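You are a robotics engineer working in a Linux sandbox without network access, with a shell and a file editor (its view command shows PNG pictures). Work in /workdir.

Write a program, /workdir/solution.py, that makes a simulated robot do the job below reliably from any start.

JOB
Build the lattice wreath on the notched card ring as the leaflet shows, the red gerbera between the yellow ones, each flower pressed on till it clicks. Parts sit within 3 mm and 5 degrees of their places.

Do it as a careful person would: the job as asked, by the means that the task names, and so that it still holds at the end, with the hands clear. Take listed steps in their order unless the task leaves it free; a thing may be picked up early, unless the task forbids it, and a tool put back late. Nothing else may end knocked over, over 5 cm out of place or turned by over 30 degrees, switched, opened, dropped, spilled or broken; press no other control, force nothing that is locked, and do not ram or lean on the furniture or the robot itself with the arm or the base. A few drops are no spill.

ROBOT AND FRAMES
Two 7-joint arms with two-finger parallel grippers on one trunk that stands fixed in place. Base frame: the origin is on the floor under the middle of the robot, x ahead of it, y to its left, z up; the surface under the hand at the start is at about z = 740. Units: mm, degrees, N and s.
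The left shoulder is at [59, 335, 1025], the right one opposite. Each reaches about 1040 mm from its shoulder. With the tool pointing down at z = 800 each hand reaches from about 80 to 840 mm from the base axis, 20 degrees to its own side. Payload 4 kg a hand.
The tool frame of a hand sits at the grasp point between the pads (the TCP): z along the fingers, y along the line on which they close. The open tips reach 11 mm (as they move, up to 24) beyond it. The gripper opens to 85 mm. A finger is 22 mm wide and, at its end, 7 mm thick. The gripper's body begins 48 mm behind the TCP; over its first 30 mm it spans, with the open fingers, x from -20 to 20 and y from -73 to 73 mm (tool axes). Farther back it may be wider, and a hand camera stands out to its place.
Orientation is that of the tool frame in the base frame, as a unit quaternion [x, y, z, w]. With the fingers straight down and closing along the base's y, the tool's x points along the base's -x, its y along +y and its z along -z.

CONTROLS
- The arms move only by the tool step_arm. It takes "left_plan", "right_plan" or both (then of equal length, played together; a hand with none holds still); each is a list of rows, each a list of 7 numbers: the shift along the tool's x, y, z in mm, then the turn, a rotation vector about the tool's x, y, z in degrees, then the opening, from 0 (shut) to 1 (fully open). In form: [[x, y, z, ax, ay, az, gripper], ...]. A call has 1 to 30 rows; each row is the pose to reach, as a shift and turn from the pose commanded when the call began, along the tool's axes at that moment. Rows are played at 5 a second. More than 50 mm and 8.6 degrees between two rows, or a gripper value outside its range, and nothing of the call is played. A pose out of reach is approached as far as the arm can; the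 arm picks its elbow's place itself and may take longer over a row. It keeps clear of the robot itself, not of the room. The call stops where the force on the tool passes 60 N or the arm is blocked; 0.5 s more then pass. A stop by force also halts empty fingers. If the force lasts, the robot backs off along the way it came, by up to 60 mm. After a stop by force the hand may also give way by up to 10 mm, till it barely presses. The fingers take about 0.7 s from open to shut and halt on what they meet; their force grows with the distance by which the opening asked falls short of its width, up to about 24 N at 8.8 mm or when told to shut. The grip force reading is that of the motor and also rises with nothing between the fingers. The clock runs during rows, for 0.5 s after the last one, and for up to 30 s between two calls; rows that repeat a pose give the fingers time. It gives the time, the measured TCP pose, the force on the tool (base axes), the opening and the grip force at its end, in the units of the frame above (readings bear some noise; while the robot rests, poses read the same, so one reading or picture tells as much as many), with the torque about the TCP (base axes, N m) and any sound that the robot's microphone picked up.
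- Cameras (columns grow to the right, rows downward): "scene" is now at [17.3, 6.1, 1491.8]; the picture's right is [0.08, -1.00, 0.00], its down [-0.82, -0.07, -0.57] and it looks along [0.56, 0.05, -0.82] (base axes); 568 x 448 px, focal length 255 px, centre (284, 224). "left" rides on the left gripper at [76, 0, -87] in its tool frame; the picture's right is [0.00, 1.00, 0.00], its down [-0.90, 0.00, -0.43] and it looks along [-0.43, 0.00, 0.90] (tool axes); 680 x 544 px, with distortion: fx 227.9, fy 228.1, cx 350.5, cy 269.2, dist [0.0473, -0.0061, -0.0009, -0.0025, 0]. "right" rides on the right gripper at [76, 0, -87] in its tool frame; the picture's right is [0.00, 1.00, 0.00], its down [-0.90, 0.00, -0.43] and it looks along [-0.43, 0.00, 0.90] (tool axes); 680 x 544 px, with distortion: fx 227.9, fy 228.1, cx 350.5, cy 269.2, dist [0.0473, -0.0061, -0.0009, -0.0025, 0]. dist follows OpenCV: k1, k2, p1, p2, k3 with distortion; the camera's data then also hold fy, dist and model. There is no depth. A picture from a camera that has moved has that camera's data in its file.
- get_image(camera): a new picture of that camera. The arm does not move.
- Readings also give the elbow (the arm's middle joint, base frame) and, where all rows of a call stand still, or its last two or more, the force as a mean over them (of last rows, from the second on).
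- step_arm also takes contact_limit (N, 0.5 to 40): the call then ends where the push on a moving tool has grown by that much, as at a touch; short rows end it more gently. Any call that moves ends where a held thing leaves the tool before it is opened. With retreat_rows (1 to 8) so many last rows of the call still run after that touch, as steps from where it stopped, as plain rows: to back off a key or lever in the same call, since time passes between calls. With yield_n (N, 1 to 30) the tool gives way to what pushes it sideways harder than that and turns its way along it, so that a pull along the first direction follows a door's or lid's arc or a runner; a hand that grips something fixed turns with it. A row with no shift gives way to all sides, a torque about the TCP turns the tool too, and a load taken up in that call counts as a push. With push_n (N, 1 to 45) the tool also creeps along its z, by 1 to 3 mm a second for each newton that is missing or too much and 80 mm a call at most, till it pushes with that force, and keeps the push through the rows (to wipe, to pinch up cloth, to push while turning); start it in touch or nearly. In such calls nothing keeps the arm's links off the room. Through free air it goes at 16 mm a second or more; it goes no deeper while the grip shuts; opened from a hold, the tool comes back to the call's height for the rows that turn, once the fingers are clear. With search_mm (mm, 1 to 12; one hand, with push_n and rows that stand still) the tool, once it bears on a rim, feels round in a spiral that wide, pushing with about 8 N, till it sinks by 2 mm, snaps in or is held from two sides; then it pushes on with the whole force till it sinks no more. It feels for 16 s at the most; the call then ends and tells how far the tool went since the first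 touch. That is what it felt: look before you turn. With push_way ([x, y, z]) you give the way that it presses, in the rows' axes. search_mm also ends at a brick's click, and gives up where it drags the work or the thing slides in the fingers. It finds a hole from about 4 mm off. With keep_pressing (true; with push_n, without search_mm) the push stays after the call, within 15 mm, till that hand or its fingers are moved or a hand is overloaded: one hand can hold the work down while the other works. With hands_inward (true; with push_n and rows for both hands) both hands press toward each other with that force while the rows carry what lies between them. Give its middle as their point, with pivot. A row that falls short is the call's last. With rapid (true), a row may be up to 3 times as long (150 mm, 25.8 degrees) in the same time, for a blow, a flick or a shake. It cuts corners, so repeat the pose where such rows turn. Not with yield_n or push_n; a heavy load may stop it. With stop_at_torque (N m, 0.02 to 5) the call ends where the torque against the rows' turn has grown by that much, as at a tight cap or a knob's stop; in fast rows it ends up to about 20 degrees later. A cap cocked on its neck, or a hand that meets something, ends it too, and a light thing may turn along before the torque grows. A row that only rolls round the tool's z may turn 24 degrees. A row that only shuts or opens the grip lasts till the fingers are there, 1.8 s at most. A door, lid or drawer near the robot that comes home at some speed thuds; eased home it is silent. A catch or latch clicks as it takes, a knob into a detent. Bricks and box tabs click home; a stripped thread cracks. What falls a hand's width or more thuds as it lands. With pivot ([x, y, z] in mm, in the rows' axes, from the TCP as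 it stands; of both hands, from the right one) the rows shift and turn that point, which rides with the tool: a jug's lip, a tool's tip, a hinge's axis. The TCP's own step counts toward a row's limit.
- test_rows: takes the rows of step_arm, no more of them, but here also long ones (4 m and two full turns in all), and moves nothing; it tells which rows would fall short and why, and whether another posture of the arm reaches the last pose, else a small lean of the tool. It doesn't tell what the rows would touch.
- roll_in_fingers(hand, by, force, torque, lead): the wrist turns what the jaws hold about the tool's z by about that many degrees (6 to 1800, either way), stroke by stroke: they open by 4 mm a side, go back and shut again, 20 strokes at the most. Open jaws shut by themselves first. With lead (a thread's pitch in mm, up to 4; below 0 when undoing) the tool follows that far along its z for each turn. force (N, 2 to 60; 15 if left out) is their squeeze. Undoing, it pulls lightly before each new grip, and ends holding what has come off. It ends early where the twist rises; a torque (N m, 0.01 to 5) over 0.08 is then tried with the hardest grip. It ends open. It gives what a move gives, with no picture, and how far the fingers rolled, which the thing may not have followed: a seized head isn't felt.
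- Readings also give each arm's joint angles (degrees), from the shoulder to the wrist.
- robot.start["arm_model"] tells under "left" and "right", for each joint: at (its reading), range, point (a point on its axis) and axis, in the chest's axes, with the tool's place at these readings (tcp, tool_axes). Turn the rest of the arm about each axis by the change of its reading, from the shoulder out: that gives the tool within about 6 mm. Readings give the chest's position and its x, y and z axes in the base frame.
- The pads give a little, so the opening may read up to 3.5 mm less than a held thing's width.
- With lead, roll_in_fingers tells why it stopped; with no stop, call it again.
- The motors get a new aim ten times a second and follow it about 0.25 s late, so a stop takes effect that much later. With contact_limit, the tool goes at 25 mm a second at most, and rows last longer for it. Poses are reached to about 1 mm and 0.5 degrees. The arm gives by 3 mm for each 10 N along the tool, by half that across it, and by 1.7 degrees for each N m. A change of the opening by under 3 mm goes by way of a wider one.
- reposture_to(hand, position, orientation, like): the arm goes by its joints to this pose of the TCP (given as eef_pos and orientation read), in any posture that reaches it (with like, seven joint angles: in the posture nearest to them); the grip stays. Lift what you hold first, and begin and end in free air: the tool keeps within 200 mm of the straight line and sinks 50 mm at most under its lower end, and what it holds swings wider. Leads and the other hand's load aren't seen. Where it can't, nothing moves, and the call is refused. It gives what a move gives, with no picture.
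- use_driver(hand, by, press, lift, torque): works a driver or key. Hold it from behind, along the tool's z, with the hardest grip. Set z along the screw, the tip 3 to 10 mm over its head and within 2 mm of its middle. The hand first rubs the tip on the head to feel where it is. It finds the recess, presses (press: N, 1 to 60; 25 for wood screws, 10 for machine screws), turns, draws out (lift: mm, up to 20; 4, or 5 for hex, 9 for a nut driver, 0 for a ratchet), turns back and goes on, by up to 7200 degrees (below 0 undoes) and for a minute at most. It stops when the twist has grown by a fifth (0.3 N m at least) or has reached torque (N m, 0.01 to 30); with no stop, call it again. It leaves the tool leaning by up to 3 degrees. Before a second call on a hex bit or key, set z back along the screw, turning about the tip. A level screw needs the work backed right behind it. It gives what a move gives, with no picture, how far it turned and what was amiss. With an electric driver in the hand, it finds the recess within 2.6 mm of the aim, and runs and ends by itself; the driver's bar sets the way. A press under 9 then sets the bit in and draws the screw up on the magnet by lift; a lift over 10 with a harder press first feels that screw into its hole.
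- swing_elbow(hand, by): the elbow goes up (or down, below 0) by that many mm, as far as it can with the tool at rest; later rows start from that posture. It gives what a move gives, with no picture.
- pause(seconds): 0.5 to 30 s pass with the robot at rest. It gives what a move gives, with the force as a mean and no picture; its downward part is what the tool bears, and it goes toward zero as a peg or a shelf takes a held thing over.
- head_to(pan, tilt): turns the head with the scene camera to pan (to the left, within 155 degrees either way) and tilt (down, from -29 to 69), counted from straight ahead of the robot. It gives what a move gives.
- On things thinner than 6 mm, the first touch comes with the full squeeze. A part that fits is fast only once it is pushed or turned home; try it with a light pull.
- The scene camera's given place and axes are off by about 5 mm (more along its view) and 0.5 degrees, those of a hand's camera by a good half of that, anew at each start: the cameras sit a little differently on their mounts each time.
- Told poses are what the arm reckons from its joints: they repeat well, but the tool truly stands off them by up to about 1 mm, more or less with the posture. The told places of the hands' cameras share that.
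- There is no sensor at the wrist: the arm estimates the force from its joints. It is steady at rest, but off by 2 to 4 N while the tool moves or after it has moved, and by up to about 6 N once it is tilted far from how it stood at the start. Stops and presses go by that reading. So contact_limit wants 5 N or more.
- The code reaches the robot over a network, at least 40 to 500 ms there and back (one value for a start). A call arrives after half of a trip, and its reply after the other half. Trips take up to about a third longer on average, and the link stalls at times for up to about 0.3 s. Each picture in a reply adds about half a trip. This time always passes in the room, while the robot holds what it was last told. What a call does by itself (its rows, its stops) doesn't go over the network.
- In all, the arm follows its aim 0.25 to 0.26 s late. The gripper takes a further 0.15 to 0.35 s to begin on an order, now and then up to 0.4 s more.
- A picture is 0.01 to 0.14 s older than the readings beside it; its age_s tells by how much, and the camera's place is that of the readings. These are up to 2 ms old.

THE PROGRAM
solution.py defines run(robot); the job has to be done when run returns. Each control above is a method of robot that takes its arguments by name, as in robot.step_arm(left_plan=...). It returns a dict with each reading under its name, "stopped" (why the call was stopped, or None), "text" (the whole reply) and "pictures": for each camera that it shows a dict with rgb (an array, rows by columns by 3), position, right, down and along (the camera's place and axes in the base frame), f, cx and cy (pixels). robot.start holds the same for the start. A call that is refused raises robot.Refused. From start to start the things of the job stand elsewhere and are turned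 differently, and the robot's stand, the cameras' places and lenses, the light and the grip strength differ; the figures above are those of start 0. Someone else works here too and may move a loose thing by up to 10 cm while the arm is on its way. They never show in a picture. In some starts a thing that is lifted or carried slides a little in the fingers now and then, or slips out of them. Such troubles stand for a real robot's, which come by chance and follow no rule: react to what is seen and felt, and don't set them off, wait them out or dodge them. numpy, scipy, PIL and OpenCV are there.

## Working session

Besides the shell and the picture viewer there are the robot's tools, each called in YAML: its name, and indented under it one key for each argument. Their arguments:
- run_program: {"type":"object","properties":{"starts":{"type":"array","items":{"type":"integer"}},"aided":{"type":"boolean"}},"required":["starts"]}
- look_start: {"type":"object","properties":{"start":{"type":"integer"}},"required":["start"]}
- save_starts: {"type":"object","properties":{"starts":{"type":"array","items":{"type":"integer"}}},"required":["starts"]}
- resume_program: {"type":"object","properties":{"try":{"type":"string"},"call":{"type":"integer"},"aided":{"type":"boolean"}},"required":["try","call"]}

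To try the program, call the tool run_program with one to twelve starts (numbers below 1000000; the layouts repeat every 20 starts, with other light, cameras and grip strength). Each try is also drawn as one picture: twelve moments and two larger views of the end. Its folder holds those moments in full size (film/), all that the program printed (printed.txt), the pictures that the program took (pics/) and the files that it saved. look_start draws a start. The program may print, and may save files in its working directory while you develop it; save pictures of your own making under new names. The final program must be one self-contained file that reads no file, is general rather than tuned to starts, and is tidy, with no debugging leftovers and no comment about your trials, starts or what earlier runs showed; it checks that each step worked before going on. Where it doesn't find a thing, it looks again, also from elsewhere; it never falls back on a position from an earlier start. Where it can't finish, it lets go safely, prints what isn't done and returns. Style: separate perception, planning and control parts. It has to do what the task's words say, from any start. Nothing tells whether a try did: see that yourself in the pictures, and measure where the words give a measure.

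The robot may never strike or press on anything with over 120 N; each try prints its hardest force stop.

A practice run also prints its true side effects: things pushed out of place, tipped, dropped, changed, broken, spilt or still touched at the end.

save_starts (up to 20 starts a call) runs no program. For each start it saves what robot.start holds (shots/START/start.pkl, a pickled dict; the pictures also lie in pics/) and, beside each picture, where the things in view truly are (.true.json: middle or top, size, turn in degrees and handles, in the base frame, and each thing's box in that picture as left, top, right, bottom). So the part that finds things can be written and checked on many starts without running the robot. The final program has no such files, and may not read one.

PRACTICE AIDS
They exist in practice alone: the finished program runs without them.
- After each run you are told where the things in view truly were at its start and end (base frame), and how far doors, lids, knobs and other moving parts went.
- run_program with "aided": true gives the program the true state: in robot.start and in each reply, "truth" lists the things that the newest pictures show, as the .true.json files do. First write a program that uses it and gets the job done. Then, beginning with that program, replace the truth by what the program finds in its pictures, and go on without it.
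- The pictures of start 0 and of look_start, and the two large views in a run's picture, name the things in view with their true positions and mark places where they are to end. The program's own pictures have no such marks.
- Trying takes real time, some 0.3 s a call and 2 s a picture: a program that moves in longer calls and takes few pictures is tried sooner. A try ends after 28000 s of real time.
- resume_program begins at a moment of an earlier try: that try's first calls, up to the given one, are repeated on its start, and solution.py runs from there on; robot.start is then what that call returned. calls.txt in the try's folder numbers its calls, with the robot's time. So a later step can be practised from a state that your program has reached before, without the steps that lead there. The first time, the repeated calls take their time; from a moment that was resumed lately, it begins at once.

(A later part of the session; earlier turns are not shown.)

run_program:
  starts: [2061,2041,2042,2051,2052,2058,2059]
  aided: true

```text
start 2061: the program ran to its end; ended at 679 s after 392 calls; force stops 0; side effects: none; picture: runs/043_start2061/film.png
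truly, at the start (base frame, mm): notched card ring middle [447.0, -18.0, 766.0], turned -90.0 degrees; long lattice stick middle [429.0, -227.0, 757.0], turned -5.0 degrees; long lattice stick middle [426.0, -254.0, 757.0], turned -5.0 degrees; long lattice stick middle [424.0, -281.0, 757.0], turned -5.0 degrees; short lattice stick middle [414.0, -388.0, 757.0], turned -5.0 degrees; short lattice stick middle [411.0, -415.0, 757.0], turned -5.0 degrees; long lattice stick middle [421.0, -308.0, 757.0], turned -5.0 degrees; long lattice stick middle [419.0, -335.0, 757.0], turned -5.0 degrees; long lattice stick middle [416.0, -362.0, 757.0], turned -5.0 degrees; short lattice stick middle [702.0, -292.0, 743.0], turned -155.0 degrees; short lattice stick middle [624.0, -502.0, 743.0], turned 178.0 degrees; bronze plait middle [428.0, 344.0, 747.0], turned -88.0 degrees; fern sprig middle [651.0, 113.0, 744.0], turned -106.0 degrees; fern sprig middle [651.0, -38.0, 744.0], turned -71.0 degrees; fern sprig middle [720.0, -314.0, 744.0], turned 26.0 degrees; fern sprig middle [630.0, -435.0, 744.0], turned -14.0 degrees
truly, at the end (base frame, mm): notched card ring middle [443.0, -15.0, 766.0], turned -88.0 degrees; long lattice stick middle [443.0, -16.0, 748.0], turned 92.0 degrees; long lattice stick middle [481.0, -14.0, 748.0], turned 92.0 degrees; long lattice stick middle [406.0, -17.0, 748.0], turned 92.0 degrees; short lattice stick middle [368.0, -18.0, 748.0], turned 91.0 degrees; short lattice stick middle [446.0, -91.0, 755.0], turned 2.0 degrees; long lattice stick middle [443.0, -15.0, 755.0], turned 2.0 degrees; long lattice stick middle [444.0, -53.0, 755.0], turned 2.0 degrees; long lattice stick middle [443.0, 22.0, 755.0], turned 2.0 degrees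; short lattice stick middle [520.0, -13.0, 748.0], turned -88.0 degrees; short lattice stick middle [441.0, 61.0, 755.0], turned -178.0 degrees; bronze plait middle [444.0, -16.0, 767.0], turned -88.0 degrees; fern sprig middle [313.0, -6.0, 778.0], turned -105.0 degrees; fern sprig middle [419.0, -143.0, 778.0], turned -180.0 degrees; fern sprig middle [569.0, 15.0, 778.0], turned 94.0 degrees; fern sprig middle [427.0, 114.0, 778.0], turned 18.0 degrees

start 2041: the program ran to its end; ended at 683 s after 400 calls; force stops 0; side effects: none; picture: runs/043_start2041/film.png
truly, at the start (base frame, mm): notched card ring middle [447.0, -18.0, 766.0], turned -90.0 degrees; long lattice stick middle [429.0, -227.0, 757.0], turned -5.0 degrees; long lattice stick middle [426.0, -254.0, 757.0], turned -5.0 degrees; long lattice stick middle [424.0, -281.0, 757.0], turned -5.0 degrees; short lattice stick middle [414.0, -388.0, 757.0], turned -5.0 degrees; short lattice stick middle [411.0, -415.0, 757.0], turned -5.0 degrees; long lattice stick middle [421.0, -308.0, 757.0], turned -5.0 degrees; long lattice stick middle [419.0, -335.0, 757.0], turned -5.0 degrees; long lattice stick middle [416.0, -362.0, 757.0], turned -5.0 degrees; short lattice stick middle [702.0, -292.0, 743.0], turned -155.0 degrees; short lattice stick middle [624.0, -502.0, 743.0], turned 178.0 degrees; bronze plait middle [428.0, 344.0, 747.0], turned -88.0 degrees; fern sprig middle [651.0, 113.0, 744.0], turned -106.0 degrees; fern sprig middle [651.0, -38.0, 744.0], turned -71.0 degrees; fern sprig middle [720.0, -314.0, 744.0], turned 26.0 degrees; fern sprig middle [630.0, -435.0, 744.0], turned -14.0 degrees
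truly, at the end (base frame, mm): notched card ring middle [441.0, -20.0, 766.0], turned -88.0 degrees; long lattice stick middle [441.0, -20.0, 748.0], turned 91.0 degrees; long lattice stick middle [479.0, -19.0, 748.0], turned 92.0 degrees; long lattice stick middle [402.0, -21.0, 748.0], turned 91.0 degrees; short lattice stick middle [365.0, -21.0, 748.0], turned 91.0 degrees; short lattice stick middle [442.0, -96.0, 755.0], turned 2.0 degrees; long lattice stick middle [440.0, -20.0, 755.0], turned 2.0 degrees; long lattice stick middle [441.0, -58.0, 755.0], turned 2.0 degrees; long lattice stick middle [439.0, 18.0, 755.0], turned 1.0 degrees; short lattice stick middle [517.0, -18.0, 748.0], turned -89.0 degrees; short lattice stick middle [438.0, 56.0, 755.0], turned -178.0 degrees; bronze plait middle [441.0, -20.0, 767.0], turned -88.0 degrees; fern sprig middle [311.0, -10.0, 778.0], turned -105.0 degrees; fern sprig middle [417.0, -148.0, 778.0], turned 180.0 degrees; fern sprig middle [566.0, 11.0, 778.0], turned 94.0 degrees; fern sprig middle [423.0, 109.0, 778.0], turned 18.0 degrees

start 2042: the program ran to its end; ended at 636 s after 399 calls; force stops 0; side effects: none; picture: runs/043_start2042/film.png
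truly, at the start (base frame, mm): notched card ring middle [497.0, 100.0, 766.0], turned -90.0 degrees; long lattice stick middle [479.0, -86.0, 757.0], turned 0.0 degrees; long lattice stick middle [479.0, -113.0, 757.0], turned 0.0 degrees; long lattice stick middle [479.0, -140.0, 757.0], turned 0.0 degrees; short lattice stick middle [478.0, -248.0, 757.0], turned 0.0 degrees; short lattice stick middle [478.0, -275.0, 757.0], turned 0.0 degrees; long lattice stick middle [479.0, -167.0, 757.0], turned 0.0 degrees; long lattice stick middle [478.0, -194.0, 757.0], turned 0.0 degrees; long lattice stick middle [478.0, -221.0, 757.0], turned 0.0 degrees; short lattice stick middle [442.0, -412.0, 743.0], turned -7.0 degrees; short lattice stick middle [815.0, -236.0, 747.0], turned -163.0 degrees; bronze plait middle [483.0, 439.0, 747.0], turned -89.0 degrees; fern sprig middle [688.0, 219.0, 744.0], turned 100.0 degrees; fern sprig middle [718.0, 27.0, 744.0], turned 110.0 degrees; fern sprig middle [701.0, -113.0, 744.0], turned -160.0 degrees; fern sprig middle [753.0, -256.0, 744.0], turned 175.0 degrees
truly, at the end (base frame, mm): notched card ring middle [501.0, 101.0, 766.0], turned -88.0 degrees; long lattice stick middle [501.0, 101.0, 748.0], turned -88.0 degrees; long lattice stick middle [539.0, 102.0, 748.0], turned -88.0 degrees; long lattice stick middle [463.0, 100.0, 748.0], turned 92.0 degrees; short lattice stick middle [577.0, 103.0, 748.0], turned -88.0 degrees; short lattice stick middle [425.0, 98.0, 748.0], turned 92.0 degrees; long lattice stick middle [501.0, 101.0, 755.0], turned 2.0 degrees; long lattice stick middle [502.0, 63.0, 755.0], turned 2.0 degrees; long lattice stick middle [500.0, 138.0, 755.0], turned -178.0 degrees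; short lattice stick middle [504.0, 25.0, 755.0], turned 2.0 degrees; short lattice stick middle [499.0, 177.0, 755.0], turned -178.0 degrees; bronze plait middle [501.0, 101.0, 767.0], turned -88.0 degrees; fern sprig middle [627.0, 132.0, 778.0], turned 94.0 degrees; fern sprig middle [483.0, 229.0, 778.0], turned 18.0 degrees; fern sprig middle [372.0, 110.0, 778.0], turned -104.0 degrees; fern sprig middle [479.0, -28.0, 778.0], turned -179.0 degrees

start 2051: the program ran to its end; ended at 1064 s after 616 calls; force stops 0; side effects: none; picture: runs/043_start2051/film.png
truly, at the start (base frame, mm): notched card ring middle [397.0, 0.0, 766.0], turned -90.0 degrees; long lattice stick middle [394.0, -185.0, 757.0], turned 6.0 degrees; long lattice stick middle [397.0, -212.0, 757.0], turned 6.0 degrees; long lattice stick middle [400.0, -239.0, 757.0], turned 6.0 degrees; short lattice stick middle [411.0, -346.0, 757.0], turned 6.0 degrees; short lattice stick middle [608.0, -167.0, 748.0], turned -102.0 degrees; long lattice stick middle [402.0, -266.0, 757.0], turned 6.0 degrees; long lattice stick middle [405.0, -292.0, 757.0], turned 6.0 degrees; long lattice stick middle [408.0, -319.0, 757.0], turned 6.0 degrees; short lattice stick middle [382.0, -531.0, 743.0], turned 7.0 degrees; short lattice stick middle [419.0, -427.0, 757.0], turned 6.0 degrees; bronze plait middle [393.0, 334.0, 747.0], turned -91.0 degrees; fern sprig middle [609.0, 107.0, 744.0], turned -91.0 degrees; fern sprig middle [629.0, -101.0, 744.0], turned -85.0 degrees; fern sprig middle [677.0, -322.0, 744.0], turned 24.0 degrees; fern sprig middle [645.0, -415.0, 744.0], turned -14.0 degrees
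truly, at the end (base frame, mm): notched card ring middle [369.0, -2.0, 766.0], turned -81.0 degrees; long lattice stick middle [369.0, -3.0, 748.0], turned 99.0 degrees; long lattice stick middle [407.0, 3.0, 748.0], turned 99.0 degrees; long lattice stick middle [332.0, -9.0, 748.0], turned 99.0 degrees; short lattice stick middle [444.0, 9.0, 748.0], turned 99.0 degrees; short lattice stick middle [294.0, -14.0, 748.0], turned -81.0 degrees; long lattice stick middle [370.0, -2.0, 755.0], turned 9.0 degrees; long lattice stick middle [376.0, -40.0, 755.0], turned 9.0 degrees; long lattice stick middle [364.0, 35.0, 755.0], turned 9.0 degrees; short lattice stick middle [358.0, 73.0, 755.0], turned 9.0 degrees; short lattice stick middle [381.0, -78.0, 755.0], turned 9.0 degrees; bronze plait middle [368.0, -2.0, 767.0], turned -81.0 degrees; fern sprig middle [362.0, -133.0, 778.0], turned -173.0 degrees; fern sprig middle [336.0, 122.0, 778.0], turned 23.0 degrees; fern sprig middle [239.0, -10.0, 777.0], turned -96.0 degrees; fern sprig middle [490.0, 45.0, 778.0], turned 101.0 degrees

start 2052: the program ran to its end; ended at 761 s after 421 calls; force stops 0; side effects: none; picture: runs/043_start2052/film.png
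truly, at the start (base frame, mm): notched card ring middle [537.0, 44.0, 766.0], turned -89.0 degrees; long lattice stick middle [517.0, -143.0, 757.0], turned -1.0 degrees; long lattice stick middle [516.0, -170.0, 757.0], turned -1.0 degrees; long lattice stick middle [516.0, -197.0, 757.0], turned -1.0 degrees; short lattice stick middle [513.0, -305.0, 757.0], turned -1.0 degrees; short lattice stick middle [513.0, -332.0, 757.0], turned -1.0 degrees; long lattice stick middle [515.0, -224.0, 757.0], turned -1.0 degrees; long lattice stick middle [514.0, -251.0, 757.0], turned -1.0 degrees; long lattice stick middle [514.0, -278.0, 757.0], turned -1.0 degrees; short lattice stick middle [777.0, -225.0, 743.0], turned 49.0 degrees; short lattice stick middle [536.0, -471.0, 746.0], turned -77.0 degrees; bronze plait middle [553.0, 389.0, 747.0], turned -94.0 degrees; fern sprig middle [745.0, 171.0, 744.0], turned 91.0 degrees; fern sprig middle [728.0, 21.0, 744.0], turned -82.0 degrees; fern sprig middle [769.0, -195.0, 744.0], turned 32.0 degrees; fern sprig middle [717.0, -366.0, 744.0], turned 163.0 degrees
truly, at the end (base frame, mm): notched card ring middle [544.0, 37.0, 766.0], turned -87.0 degrees; long lattice stick middle [544.0, 37.0, 748.0], turned -87.0 degrees; long lattice stick middle [582.0, 38.0, 748.0], turned -87.0 degrees; long lattice stick middle [506.0, 35.0, 748.0], turned 93.0 degrees; short lattice stick middle [619.0, 40.0, 748.0], turned -87.0 degrees; short lattice stick middle [467.0, 33.0, 748.0], turned 93.0 degrees; long lattice stick middle [544.0, 37.0, 755.0], turned 3.0 degrees; long lattice stick middle [546.0, -1.0, 755.0], turned 3.0 degrees; long lattice stick middle [542.0, 75.0, 755.0], turned 3.0 degrees; short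 lattice stick middle [540.0, 113.0, 755.0], turned 3.0 degrees; short lattice stick middle [548.0, -39.0, 755.0], turned -177.0 degrees; bronze plait middle [544.0, 37.0, 767.0], turned -87.0 degrees; fern sprig middle [414.0, 44.0, 778.0], turned -104.0 degrees; fern sprig middle [669.0, 71.0, 778.0], turned 95.0 degrees; fern sprig middle [524.0, 165.0, 778.0], turned 19.0 degrees; fern sprig middle [523.0, -91.0, 778.0], turned -180.0 degrees

start 2058: the program ran to its end; ended at 641 s after 396 calls; force stops 0; side effects: none; picture: runs/043_start2058/film.png
truly, at the start (base frame, mm): notched card ring middle [497.0, 0.0, 766.0], turned -90.0 degrees; long lattice stick middle [474.0, -184.0, 757.0], turned -3.0 degrees; long lattice stick middle [473.0, -211.0, 757.0], turned -3.0 degrees; long lattice stick middle [471.0, -238.0, 757.0], turned -3.0 degrees; short lattice stick middle [466.0, -346.0, 757.0], turned -3.0 degrees; short lattice stick middle [772.0, -336.0, 747.0], turned 26.0 degrees; long lattice stick middle [470.0, -265.0, 757.0], turned -3.0 degrees; long lattice stick middle [469.0, -292.0, 757.0], turned -3.0 degrees; long lattice stick middle [467.0, -319.0, 757.0], turned -3.0 degrees; short lattice stick middle [488.0, -520.0, 743.0], turned 174.0 degrees; short lattice stick middle [462.0, -427.0, 757.0], turned -3.0 degrees; bronze plait middle [479.0, 351.0, 747.0], turned -92.0 degrees; fern sprig middle [705.0, 169.0, 744.0], turned -82.0 degrees; fern sprig middle [717.0, -20.0, 744.0], turned -66.0 degrees; fern sprig middle [716.0, -191.0, 744.0], turned -177.0 degrees; fern sprig middle [775.0, -326.0, 744.0], turned 80.0 degrees
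truly, at the end (base frame, mm): notched card ring middle [501.0, 4.0, 766.0], turned -90.0 degrees; long lattice stick middle [501.0, 5.0, 748.0], turned 90.0 degrees; long lattice stick middle [539.0, 4.0, 748.0], turned 90.0 degrees; long lattice stick middle [463.0, 4.0, 748.0], turned 90.0 degrees; short lattice stick middle [577.0, 4.0, 748.0], turned 90.0 degrees; short lattice stick middle [501.0, 80.0, 755.0], turned 180.0 degrees; long lattice stick middle [501.0, 4.0, 755.0], turned 0.0 degrees; long lattice stick middle [501.0, -34.0, 755.0], turned 0.0 degrees; long lattice stick middle [501.0, 42.0, 755.0], turned 0.0 degrees; short lattice stick middle [502.0, -72.0, 755.0], turned 180.0 degrees; short lattice stick middle [425.0, 4.0, 748.0], turned 90.0 degrees; bronze plait middle [501.0, 5.0, 767.0], turned -90.0 degrees; fern sprig middle [371.0, 17.0, 778.0], turned -106.0 degrees; fern sprig middle [627.0, 32.0, 778.0], turned 92.0 degrees; fern sprig middle [474.0, -123.0, 778.0], turned 179.0 degrees; fern sprig middle [487.0, 134.0, 778.0], turned 17.0 degrees

start 2059: the program ran to its end; ended at 679 s after 408 calls; force stops 0; side effects: none; picture: runs/043_start2059/film.png
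truly, at the start (base frame, mm): notched card ring middle [447.0, -50.0, 766.0], turned -90.0 degrees; long lattice stick middle [424.0, -233.0, 757.0], turned -4.0 degrees; long lattice stick middle [422.0, -260.0, 757.0], turned -4.0 degrees; long lattice stick middle [420.0, -287.0, 757.0], turned -4.0 degrees; short lattice stick middle [393.0, -598.0, 743.0], turned 11.0 degrees; short lattice stick middle [708.0, -404.0, 747.0], turned -49.0 degrees; long lattice stick middle [418.0, -314.0, 757.0], turned -4.0 degrees; long lattice stick middle [417.0, -341.0, 757.0], turned -4.0 degrees; long lattice stick middle [415.0, -368.0, 757.0], turned -4.0 degrees; short lattice stick middle [409.0, -449.0, 757.0], turned -4.0 degrees; short lattice stick middle [407.0, -476.0, 757.0], turned -4.0 degrees; bronze plait middle [434.0, 281.0, 747.0], turned -88.0 degrees; fern sprig middle [649.0, 283.0, 744.0], turned 57.0 degrees; fern sprig middle [674.0, -127.0, 744.0], turned -128.0 degrees; fern sprig middle [589.0, -268.0, 744.0], turned -69.0 degrees; fern sprig middle [727.0, -373.0, 744.0], turned 33.0 degrees
truly, at the end (base frame, mm): notched card ring middle [447.0, -48.0, 766.0], turned -89.0 degrees; long lattice stick middle [447.0, -49.0, 748.0], turned 91.0 degrees; long lattice stick middle [485.0, -47.0, 748.0], turned 91.0 degrees; long lattice stick middle [409.0, -48.0, 748.0], turned 91.0 degrees; short lattice stick middle [449.0, -124.0, 755.0], turned 1.0 degrees; short lattice stick middle [523.0, -46.0, 748.0], turned -89.0 degrees; long lattice stick middle [447.0, -48.0, 755.0], turned 1.0 degrees; long lattice stick middle [448.0, -86.0, 755.0], turned 1.0 degrees; long lattice stick middle [446.0, -10.0, 755.0], turned 1.0 degrees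; short lattice stick middle [445.0, 28.0, 755.0], turned 1.0 degrees; short lattice stick middle [371.0, -50.0, 748.0], turned 91.0 degrees; bronze plait middle [448.0, -47.0, 767.0], turned -89.0 degrees; fern sprig middle [318.0, -38.0, 778.0], turned -105.0 degrees; fern sprig middle [423.0, -175.0, 778.0], turned 180.0 degrees; fern sprig middle [431.0, 81.0, 778.0], turned 17.0 degrees; fern sprig middle [572.0, -18.0, 778.0], turned 94.0 degrees
```

```bash
cd /workdir; for d in runs/043_start*; do echo == $d; grep -h "DETOUR\|CLOSE\|Trouble\|Traceback\|built\|Not done" $d/printed.txt | cut -c1-220; done; cd tmp; python3 chk.py 043; python3 leaf.py 043
```

```text
== runs/043_start2041
  #96 DETOUR right room 8 -> 12 held [[742, -273, 790], [742, -273, 830], [695, -292, 830], [521, -25, 830], [521, -25, 830]]
  #96 DETOUR right room 8 -> 12 held [[742, -273, 790], [742, -273, 830], [695, -292, 830], [521, -25, 830]]
Trouble with a short stick: something is in the way of the fingers
The wreath is built.
== runs/043_start2042
The wreath is built.
== runs/043_start2051
Trouble with a fern: it doesn't show on its peg
Trouble with a fern: something is in the way of the fingers
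Trouble with a fern: something is in the way of the fingers
Trouble with a fern: the fingers closed to 0 mm, not 16
Trouble with a fern: something is in the way of the fingers
Trouble with a fern: none is to be seen
Trouble with a white flower: out of reach
Trouble with a white flower: out of reach
Trouble with a white flower: out of reach
The wreath is built.
== runs/043_start2052
Trouble with a fern: it slipped out of the fingers
Trouble with a fern: the fingers closed to 0 mm, not 16
The wreath is built.
== runs/043_start2058
  #272 CLOSE right room 11 -> 11  [[762, -188, 798], [762, -188, 766]]
The wreath is built.
== runs/043_start2059
The wreath is built.
== runs/043_start2061
  #92 CLOSE right room 12 -> 12  [[683, -298, 925], [750, -269, 835], [750, -269, 797]]
  #93 CLOSE right room 12 -> 12  [[750, -270, 797], [750, -269, 765]]
  #95 CLOSE right room 12 -> 12 held [[750, -269, 765], [750, -269, 790]]
  #96 DETOUR right room 12 -> 12 held [[751, -269, 790], [751, -269, 830], [704, -288, 830], [521, -9, 830], [521, -9, 830]]
  #96 DETOUR right room 12 -> 12 held [[751, -269, 790], [751, -269, 830], [704, -288, 830], [521, -9, 830]]
The wreath is built.
2041 built stick 1.7/1 plait 0.0/0 fern 1.4/1 snaps 5 nudges 0 | a short stick: something is in the way of 
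2042 built stick 1.1/0 plait 0.0/0 fern 1.4/1 snaps 5 nudges 0 | 
2051 built stick 1.3/0 plait 1.0/0 fern 1.8/178 snaps 5 nudges 1 | a fern: it doesn't show on its peg; a fern: something is in the way of the fin; a fern: something is in the way of the fin; a fern: the fingers closed to 0 mm, not 16; a fern: something is in the way of the fin; a fern: none is to be seen; a white flower: out of reach; a white flower: out of reach; a white flower: out of reach
2052 built stick 1.4/0 plait 0.0/0 fern 0.8/1 snaps 5 nudges 0 | a fern: it slipped out of the fingers; a fern: the fingers closed to 0 mm, not 16
2058 built stick 1.1/0 plait 1.0/0 fern 1.4/1 snaps 5 nudges 0 | 
2059 built stick 1.1/0 plait 1.4/0 fern 1.8/1 snaps 5 nudges 0 | 
2061 built stick 1.7/1 plait 1.4/0 fern 1.9/1 snaps 5 nudges 0 | 
043 7 median 0.87 px {'2042': 4.0, '2051': 51.6, '2059': 1.6}
```

```bash
cd /workdir; cat src/g_job.py
```

```text
# ======================================================================================
# The job
# ======================================================================================

TRIES = 12
MISREADINGS = (ValueError, IndexError, cv2.error)       # what an odd picture may raise
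FINDERS = {"stick": find_sticks, "fern": find_ferns, "flower": find_flowers}


class Job:
    def __init__(self, robot):
        self.robot = robot
        self.arms = {hand: Arm(robot, hand) for hand in SIDE}
        self.ring = self.leaflet = None
        self.filled = []            # the slots that have their stick
        self.plait_on = False
        self.ferns, self.flowers = [], []       # the pegs that have theirs
        self.loose = []             # parts that were seen lying about
        self.tried = []             # those that the present step has gone for
        self.astray = None          # about where a part was lost sight of
        self.failed = []            # tool poses at which the present step got no hold

    # ----- the steps, in the leaflet's order -------------------------------------------

    def build(self):
        self.ready_hands()
        self.attempt("the first look", self.look_round)
        for hand in SIDE:
            self.attempt(f"the set-up of the {hand} hand", self.set_up, hand)
        for slot in SLOTS:
            self.attempt(f"a {slot.kind} stick", self.lay_stick, slot)
        self.attempt("the plait", self.lay_plait)
        for _ in FERN_TURNS:
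            self.attempt("a fern", self.add_fern)
        for peg, colour in FLOWER_COLOURS.items():
            self.attempt(f"a {colour} flower", self.add_flower, peg)
        for peg in FERN_TURNS:
            self.attempt("the last look at a fern", self.straighten_fern, peg)

    def attempt(self, what, step, *arguments):
        self.tried, self.failed, self.astray = [], [], None
        ring_lost = False
        for _ in range(TRIES):
            try:
                if ring_lost:
                    self.find_ring_again()
                    ring_lost = False
                return step(*arguments)
            except (Setback, self.robot.Refused, *MISREADINGS) as trouble:
                print(f"Trouble with {what}: {trouble}")
                ring_lost = ring_lost or isinstance(trouble, RingLost)
                if isinstance(trouble, Dropped):
                    self.astray = trouble.place
                self.ready_hands()
        raise Unfinished(f"{what} failed {TRIES} times")

    @property
    def built(self):
        """The sticks, ferns and flowers that are in their places."""
        return ([Part(slot.kind, self.ring @ slot.frame, STICK_LENGTH[slot.kind])
                 for slot in self.filled]
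                + [Part("fern", self.ring @ fern_seat(peg)) for peg in self.ferns]
                + [Part(FLOWER_COLOURS[peg], self.ring @ flower_seat(peg)) for peg in self.flowers])

    @property
    def obstacles(self):
        wreath = [self.ring(ring_tops(self.plait_on))] + [part.outline for part in self.built]
        return Obstacles(self.leaflet, np.vstack(wreath), self.failed)

    def left_to_do(self):
        counts = {"sticks": len(SLOTS) - len(self.filled), "plait": 1 - self.plait_on,
                  "ferns": len(FERN_TURNS) - len(self.ferns),
                  "flowers": len(FLOWER_COLOURS) - len(self.flowers)}
        missing = ", ".join(f"{name} ({count})" for name, count in counts.items() if count)
        return missing or "the last check that each fern points its way"

    # ----- hands -----------------------------------------------------------------------

    def rest(self, hand):
        arm, pose = self.arms[hand], rest_pose(hand)
        if np.linalg.norm(arm.aim.origin - pose.origin) > 20:
            arm.travel(pose)

    def use(self, hand):
        """This hand's arm, with the other one out of the way."""
        for other in SIDE:
            if other != hand:
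                self.rest(other)
        return self.arms[hand]

    def ready_hands(self):
        """Gets both hands empty, and both arms into a posture in which they can work."""
        for arm in self.arms.values():
            for step in (arm.put_back, arm.restore_posture, arm.put_back):
                try:
                    step()
                except (Setback, self.robot.Refused) as trouble:
                    print(f"Trouble getting the {arm.hand} hand ready: {trouble}")
                    self.astray = arm.aim.origin

    def withdraw(self):
        self.ready_hands()
        for hand in SIDE:
            try:
                self.rest(hand)
            except (Setback, self.robot.Refused) as trouble:
                print(f"Trouble taking the {hand} hand away: {trouble}")

    # ----- finding things --------------------------------------------------------------

    def overviews(self, near):
        """Views from high over the table, beginning at the given place."""
        places = [p for p in SURVEY_PLACES if level_distance(p, near[:2]) > 60]
        places.sort(key=lambda place: level_distance(place, near[:2]))
        for place in [near] + places:
            arm = self.use(nearer_hand(place))
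            arm.travel(survey_pose(arm.hand, place), FULL_OPENING)
            view = arm.look()
            if self.plait_on and level_distance(view.camera.origin, self.ring.origin) < 230:
                self.update_ring(view)
            if self.ring:
                self.remember(self.loose_parts_in(view))
            yield view

    def loose_parts_in(self, view):
        """The parts in view, but for those in the wreath and those printed on the leaflet."""
        obstacles = self.obstacles
        return [replace(part, kind="stick") if self.fell_on_ring(part) else part
                for finder in FINDERS.values() for part in finder(view)
                if not self.is_built_in(part, view)
                and obstacles.leaflet_distance(part.middle) > (5 if part.doubtful else -20)]

    def fell_on_ring(self, part):
        """Whether this is a stick that lies on the ring, against which its length doesn't show."""
        return (part.family == "stick"
                and segment_distance(self.ring.origin, *part.ends) < RING_OUTER)

    def head_views(self):
        for hand in SIDE:
            self.rest(hand)
        for pan in (10, -20):
            self.robot.head_to(pan=pan, tilt=55)
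            picture = self.robot.get_image(camera="scene")["pictures"]["scene"]
            yield View(picture, colour_cast(picture))

    @staticmethod
    def search(spotter, views):
        """Goes from view to view till the spotter finds its thing."""
        found = next(filter(None, map(spotter, views)), None)
        if not found:
            raise Setback("it is nowhere to be seen")
        return found

    def remember(self, parts):
        """Notes the parts, but keeps an earlier sighting that told more."""
        def certainty(part):
            return (not part.doubtful) + (part.kind != "stick")

        for part in parts:
            twins = [other for other in self.loose if part.is_at(other)]
            if all(certainty(part) >= certainty(other) for other in twins):
                self.loose = [other for other in self.loose if other not in twins] + [part]

    def is_built_in(self, part, view):
        """Whether a part that seems to lie on the table is one of the wreath's."""
        def as_seen(built):
            shown = built.frame(UP * (PETAL_HEIGHT if built.family == "flower" else 0))
            lowered = seen_at(view, shown, shown[2] - built.place[2] + part.place[2] - TABLE)
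            return Part(built.kind, built.frame.moved(lowered - shown), built.length)

        return any(part.is_at(as_seen(built)) for built in self.built)

    def candidates(self, kind):
        """The loose parts of a kind; looks for them if none is known or one went astray."""
        def known(*kinds):
            return [part for part in self.loose if part.kind in kinds
                    and sum(map(part.is_at, self.tried)) < (2 if part.doubtful else 6)]

        def sure(parts):
            return [part for part in parts if not part.doubtful]

        if self.astray is None and sure(known(kind)):
            return sure(known(kind))
        usual = {"stick": 0, "fern": 2, "flower": 3}[family_of(kind)]
        near = np.array(SURVEY_PLACES[usual] if self.astray is None else self.astray[:2])
        before, astray, self.astray = list(self.loose), self.astray is not None, None
        for _ in self.overviews(near):
            parts = known(kind, family_of(kind))
            strays = [part for part in parts if astray and not any(map(part.is_at, before))
                      and level_distance(part.middle[:2], near) < 110]
            if strays or sure(parts):
                return sure(strays) or strays or sure(parts)
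        if not parts:
            self.tried = []
            raise Setback("none is to be seen")
        return parts

    def choose(self, kind, seats):
        """The arm and the part for which the job is easiest; one on the wreath goes first."""
        def cost(choice):
            hand, part = choice
            from_ring = level_distance(part.place, self.ring.origin)
            return (plan_grasp(hand, part, seats, obstacles).cost + 40 * (part.kind != kind)
                    + 0.1 * level_distance(part.place, shoulder(hand))
                    + 0.3 * from_ring - 400 * (from_ring < RING_OUTER + 15)
                    + 25 * sum(map(part.is_at, self.tried)))

        parts, obstacles = self.candidates(kind), self.obstacles
        hand, part = min(product(SIDE, parts), key=cost)
        return self.use(hand), part

    def inspect(self, arm, guess, seats):
        """Measures a part from close by. Gives it and the two views."""
        yaw = plan_grasp(arm.hand, guess, seats, self.obstacles).hold.yaw
        side, over = inspection_poses(arm.hand, guess, yaw, self.obstacles,
                                      other_side=sum(map(guess.is_at, self.tried)) % 2)
        self.loose = [part for part in self.loose if not part.is_at(guess)]
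        self.tried.append(guess)
        self.astray = guess.place
        arm.travel(side, FULL_OPENING if guess.family == "stick" else 60.0)
        aside = arm.look()
        arm.move(over)
        above = arm.look()
        if self.plait_on and level_distance(guess.place, self.ring.origin) < RING_OUTER + 30:
            self.update_ring(above)
        part = self.measure(above, aside, guess)
        if not part or self.is_built_in(part, above):
            raise Setback("it isn't where it was seen")
        return part, above, aside

    def measure(self, above, aside, guess):
        if guess.family == "stick":
            return measure_stick(above, aside, guess)
        if guess.family == "flower":
            return measure_flower(above, aside, guess)
        free_pegs = np.delete(PEGS, self.ferns, axis=0) + UP * (RING_HEIGHT + PLAIT_HEIGHT)
        return measure_fern(above, aside, guess, self.built, self.ring(free_pegs))

    def grip(self, arm, part, grasp):
        """Grips a part. A grasp that fails is noted, so that another one is tried next."""
        self.failed.append(grasp.pose)
        arm.grip(part, grasp)
        self.failed.pop()

    def watch_ring(self, arm, locate=locate_ring):
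        """Takes a picture, and the ring's place from it."""
        view = arm.look()
        if not self.update_ring(view, locate):
            raise RingLost("the ring isn't where it was")
        return view

    def update_ring(self, view, locate=locate_ring):
        fit = locate(view, self.ring, self.filled)
        if fit:
            self.ring = Frame.level(at_height(fit[0](UP * 15), 0), fit[0].yaw)
        return bool(fit)

    def find_ring_again(self):
        if not any(map(self.update_ring, self.overviews(self.ring.origin))):
            raise RingLost("the ring is nowhere to be seen")
        self.loose = []

    def on_ring(self, seats):
        return [self.ring @ seat for seat in seats]

    # ----- step 1: the ring ------------------------------------------------------------

    def look_round(self):
        """Finds the leaflet, which stands tall enough to be in the hands' way."""
        self.leaflet = next(filter(None, map(spot_leaflet, self.head_views())), None)
        for arm in self.arms.values():
            arm.leaflet = self.leaflet

    def set_up(self, hand):
        """Finds the ring, feels the table in it, and learns how the hand's camera sits."""
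        wide_views = chain(self.head_views(), self.overviews(SURVEY_PLACES[2]))
        guess, self.ring = self.ring or self.search(spot_ring, wide_views), None
        arm = self.use(hand)
        arm.travel(calibration_poses(hand, guess.origin)[0], FULL_OPENING)
        fit = sight_ring(arm.look(), guess)
        if not fit:
            raise Setback("the ring doesn't show from close by")
        arm.touch_table(fit[0].origin)
        views = []
        for pose in calibration_poses(hand, fit[0].origin):
            arm.travel(pose, FULL_OPENING, height=85)
            views.append(arm.look())
        result = calibrate_mount(views, guess)
        if not result:
            raise Setback("the views of the ring don't agree")
        arm.mount, self.ring = result[0], turn_to_pegs(views, result[1])

    # ----- steps 2 and 3: the lattice --------------------------------------------------

    def fetch_stick(self, kind, seats):
        """Picks up a stick of this kind, first taking off any fern that lies on it."""
        kinds_left = {slot.kind for slot in SLOTS if slot not in self.filled}
        for _ in range(TRIES):
            arm, guess = self.choose(kind, seats)
            stick, above, aside = self.inspect(arm, guess, seats)
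            if self.fell_on_ring(stick) or (stick.kind == "stick" and kinds_left == {kind}):
                stick.kind = kind
            elif may_be_longer(above, stick):
                stick = self.follow_stick(arm, stick, above)
            covered = covered_points(above, stick)
            ferns = [fern for view in (above, aside) if len(covered) > 2
                     for fern in find_ferns(view)
                     if segment_distance(covered, *fern.ends).min() < 22]
            if stick.kind == kind and not ferns:
                self.grip(arm, stick, plan_grasp(arm.hand, stick, seats, self.obstacles, above))
                arm.lift()
                return arm
            self.remember([stick])
            if ferns:
                self.set_aside(ferns[0])
            self.astray = None
        raise Setback("none lies free")

    def follow_stick(self, arm, stick, above):
        """Measures a stick's length again, with the camera straight over its far end."""
        near, along = away_from_camera(above, stick)
        arm.move(clear_look_pose(arm.hand, near + along * STICK_LENGTH["short"], STICK_LOOK_HEIGHT,
                                 arm.yaw, self.obstacles))
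        return with_far_end(above, arm.look(), stick)

    def measure_held_stick(self, arm, seat):
        """Holds the stick back over its seat, so that its end shows against the table."""
        half = STICK_LENGTH[arm.held.kind] / 2
        waiting = arm.carrying_to((self.ring @ seat).moved(UP * 62))
        eye, end = waiting(CAMERA_PLACE), (waiting @ arm.held.frame)([half, 0, 0])
        behind = eye + (end - eye) * (eye[2] - TABLE - LAYER_HEIGHT[0]) / (eye[2] - end[2])
        along = (self.ring @ seat).axes[:, 0]
        arm.travel(waiting.moved(along * (1.5 * NOTCH_PITCH - (behind - self.ring.origin) @ along)),
                   height=90)
        view = self.watch_ring(arm)
        reach = held_stick_end(view, Part(arm.held.kind, view.tool @ arm.held.frame))
        if reach is None:
            raise Setback("its end doesn't show")
        arm.held.frame = arm.held.frame @ Frame.level([reach - half, 0, 0], 0)

    def lay_stick(self, slot):
        seats = spun(slot.frame, (0, 180))
        arm = self.fetch_stick(slot.kind, self.on_ring(seats))
        seat = seats[arm.easiest_seat(self.on_ring(seats))]
        self.astray = self.ring.origin
        for _ in range(3):
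            self.measure_held_stick(arm, seat)
            seated = arm.carrying_to(self.ring @ seat)
            arm.move(seated.moved(UP * 58), seated.moved(UP * 22), step=30.0)
            if arm.feel(seated.moved(UP * 1.2)) < 4:
                break
        else:
            raise Setback("it doesn't go into its notches")
        arm.release()
        sides = [(self.ring @ seat)([15, way * 115, 0]) for way in (-1, 1)]
        eye = min(sides, key=lambda p: level_distance(p, self.ring.origin)
                  + 0.1 * level_distance(p, shoulder(arm.hand)))
        arm.travel(look_pose(arm.hand, eye, 110, arm.yaw), 0.0, height=90)
        if not stick_is_seated(self.watch_ring(arm), self.ring, slot):
            raise Setback("it doesn't lie in its notches")
        self.filled.append(slot)

    # ----- step 4: the plait -----------------------------------------------------------

    def inspect_plait(self, guess):
        """Measures the plait from two places. Gives the arm, the frame and the last view."""
        # The two pegs that stand apart, between which the plait is best held, are on the left.
        arm = self.use(nearer_hand(guess.origin + [0, 250, 0]))
        views = []
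        for shift in (65, -65):
            arm.travel(survey_pose(arm.hand, guess.origin + [shift, 0, 0]), FULL_OPENING)
            views.append(arm.look())
        plait = measure_plait(views, spot_plait(views[-1]) or guess)
        if not plait:
            raise Setback("its eyelets don't show")
        return arm, plait, views[-1]

    def eyelet_sightings(self, arm, plait):
        """The eyelets in a new picture, in the axes of the ring as that picture shows it.

        The hand that holds the plait sees too little of the lattice to tell its cells apart.
        """
        view = self.watch_ring(arm, fit_ring if arm.held else locate_ring)
        to_ring = self.ring.inverse()
        return [(local, to_ring(view.camera.origin), to_ring(point))
                for local, point in find_eyelets(view, plait, 12)], view

    def lower_plait(self, arm):
        """Lines the held plait up over the pegs, as both hands see it, and lays it down."""
        observer = next(other for other in self.arms.values() if other is not arm)

        def tool_at(height):
            return arm.carrying_to(self.ring.moved(UP * height))

        observer.travel(observer_pose(observer.hand, self.ring, tool_at(0)), FULL_OPENING)
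        self.update_ring(observer.look())
        arm.travel(tool_at(PEG_HEIGHT + 16), height=100)
        for _ in range(6):
            far, _ = self.eyelet_sightings(observer, arm.aim @ arm.held.frame)
            near, view = self.eyelet_sightings(arm, arm.aim @ arm.held.frame)
            if len(far) < 2:
                raise Setback("its eyelets don't show over the ring")
            tool = self.ring.inverse() @ view.tool
            plait, misses = fit_plait(far + near, tool @ arm.held.frame, tool([0, 0, 18]),
                                      [0.1, 0.1, 0.5, 0.3, 0.3, 0.05])
            if misses.max() > 4:
                raise Setback("the views of its eyelets don't agree")
            arm.held.frame = tool.inverse() @ plait
            if level_distance(plait(PEGS), PEGS).max() < 1.2 and plait.tilt < 1.0:
                break
            arm.move(tool_at(PEG_HEIGHT + 12), tool_at(PEG_HEIGHT + 7), step=5.0)
        if arm.feel(tool_at(RING_HEIGHT + 1.5)) > 4:
            raise Setback("it doesn't go onto the pegs")
        arm.release()

    def lay_plait(self):
        near = SURVEY_PLACES[3] if self.astray is None else self.astray
        guess = self.search(spot_plait, self.overviews(near))
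        for _ in range(3):
            self.astray = guess.origin
            arm, plait, view = self.inspect_plait(guess)
            if level_distance(plait.origin, self.ring.origin) < 20:
                self.update_ring(view)
            if np.linalg.norm(plait(PEGS) - self.ring(PEGS + UP * RING_HEIGHT), axis=1).max() < 6:
                self.plait_on = True
                return
            self.grip(arm, Part("plait", plait),
                      plan_plait_grasp(arm.hand, plait, self.ring, self.obstacles, view))
            arm.lift()
            self.lower_plait(arm)
            guess = self.ring
        raise Setback("it doesn't lie on the ring")

    # ----- steps 5 and 6: ferns and flowers --------------------------------------------

    def fetch_for_peg(self, kind, seats):
        """Picks up a fern or flower. Gives the arm and the index of the seat for it.

        One that lies awkwardly is first stood on a bare spot of the table.
        """
        seats = self.on_ring(seats)
        for _ in range(4):
            arm, guess = self.choose(kind, seats)
            part, above, _ = self.inspect(arm, guess, seats)
            grasp = plan_grasp(arm.hand, part, seats, self.obstacles, above)
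            if grasp.hold.makeshift or self.lies_awkwardly(part):
                self.set_aside(part)
                continue
            self.grip(arm, part, grasp)
            self.locate_held(arm, arm.look(), height_known=True)
            arm.lift()
            return arm, arm.easiest_seat(seats)
        raise Setback("none lies so that it can be taken")

    def on_lattice(self, part):
        return level_distance(part.ends, self.ring.origin).min() < RING_INNER

    def lies_awkwardly(self, part):
        """Only on the table does a fern show which way up it is."""
        off_table = part.kind == "fern" and part.middle[2] > TABLE + 1
        return (part.doubtful or self.on_lattice(part) or part.frame.tilt > 15
                or (off_table and len(self.tried) < TRIES))

    @staticmethod
    def locate_held(arm, view, height_known):
        centred = Frame(arm.held.place * [1, 0, 1], arm.held.frame.axes)
        frame = measure_held(view, Part(arm.held.kind, view.tool @ centred), height_known)
        if not frame:
            raise Setback("it doesn't show between the fingers")
        arm.held.frame = view.tool.inverse() @ frame

    def push_onto_peg(self, arm, seat, depth, force):
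        """Lowers the held fern or flower over its peg, to this depth under its seat."""
        def tool_at(lift, aside=0.0):
            pose = arm.carrying_to(self.ring @ seat.moved(UP * lift))
            return pose.moved(pose.axes[:, 0] * aside)

        to_top = PEG_HEIGHT - seat.origin[2]
        arm.travel(tool_at(to_top + 18))
        height_felt = False
        for aside in (0.0, 0.0, 2.5, -2.5):
            self.locate_held(arm, self.watch_ring(arm), height_felt)
            arm.move(tool_at(to_top + 13, aside), tool_at(to_top + 7, aside), step=7.0)
            short = arm.feel(tool_at(-depth, aside), force) - depth
            if arm.clicked or short < 4:
                return
            if abs(short - to_top) < 7:     # it stands on the peg, which tells how low it hangs
                arm.held.frame = arm.held.frame @ Frame.level(UP * (to_top - short), 0)
                height_felt = True
            arm.move(arm.aim.moved(UP * (to_top + 15 - min(short, to_top))), step=8.0)
        raise Setback("it doesn't go onto its peg")

    def set_aside(self, guess):
        """Moves a fern or flower to a bare spot on the table."""
        hand = min(SIDE, key=lambda hand: plan_grasp(hand, guess, [], self.obstacles).cost)
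        spots = (free_place(view, hand, guess.place, self.ring)
                 for view in self.overviews(guess.place))
        spot = next((spot for spot in spots if spot is not None), None)
        if spot is None:
            raise Setback("there is no room to put it down")
        arm = self.use(hand)
        part, above, _ = self.inspect(arm, guess, [])
        self.grip(arm, part, plan_grasp(hand, part, [], self.obstacles, above))
        if part.kind == "fern" and self.on_lattice(part):
            arm.draw_out()
        arm.lift()
        pose = setting_down_pose(hand, arm.held, arm.grasp.hold, spot, self.obstacles)
        placed = Part(part.kind, pose @ arm.held.frame)
        arm.put_down(pose, WIDE_OPENING)
        if placed.frame.tilt < 1:
            self.remember([placed])
        self.astray = None if placed.frame.tilt < 1 else spot

    def add_fern(self):
        pegs = [peg for peg in FERN_TURNS if peg not in self.ferns]
        arm, choice = self.fetch_for_peg("fern", map(fern_seat, pegs))
        self.push_onto_peg(arm, fern_seat(pegs[choice]), -1.0, Arm.TOUCH_FORCE)
        self.astray = arm.aim.origin
        arm.release()
        self.straighten_fern(pegs[choice], arm.hand)
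        self.ferns.append(pegs[choice])

    def straighten_fern(self, peg, hand=None):
        """Checks that the leaf points its way. If not, the fingers nudge it onto the plait."""
        arm = self.use(hand or nearer_hand(self.ring(PEGS[peg])))
        for tolerance in (1.7, 2.1, 2.5):
            fern = self.sight_seated_fern(arm, peg)
            seat = self.ring @ fern_seat(peg)
            if abs(wrap(fern.yaw - seat.yaw)) < tolerance:
                return
            arm.nudge_between(leaf_straddle(arm.hand, seat, arm.aim), LEAF_WIDTH)
        raise Setback("it doesn't point its way")

    def sight_seated_fern(self, arm, peg):
        """The frame of the fern on this peg, seen from above it or else from over the lattice."""
        for inward in (0, 45):
            over = self.ring(fern_seat(peg)([45, 0, 0]) - unit(PEGS[peg]) * inward)
            arm.travel(look_pose(arm.hand, over - heading(arm.yaw) * 15, 110, arm.yaw),
                       FULL_OPENING)
            view = self.watch_ring(arm)
            frame, match = fit_leaf([view], self.ring @ fern_seat(peg), False)
            if match > 0.4 and (peg in self.flowers or peg_shows(view, self.ring, peg)):
                return frame
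        raise Setback("it doesn't show on its peg")

    def add_flower(self, peg):
        seats = spun(flower_seat(peg), range(-60, 61, 15))
        arm, choice = self.fetch_for_peg(FLOWER_COLOURS[peg], seats)
        self.push_onto_peg(arm, seats[choice], 6.0, 12.0)
        if not arm.clicked:
            arm.feel(arm.aim.moved(-UP * 8), 15.0)
        if not arm.clicked:
            raise Setback("it didn't click")
        self.flowers.append(peg)
        arm.release()


def run(robot):
    job = Job(robot)
    try:
        job.build()
        print("The wreath is built.")
    except Exception as reason:
        print(f"Stopped: {reason}. Not done: {job.left_to_do()}.")
    finally:
        job.withdraw()
```

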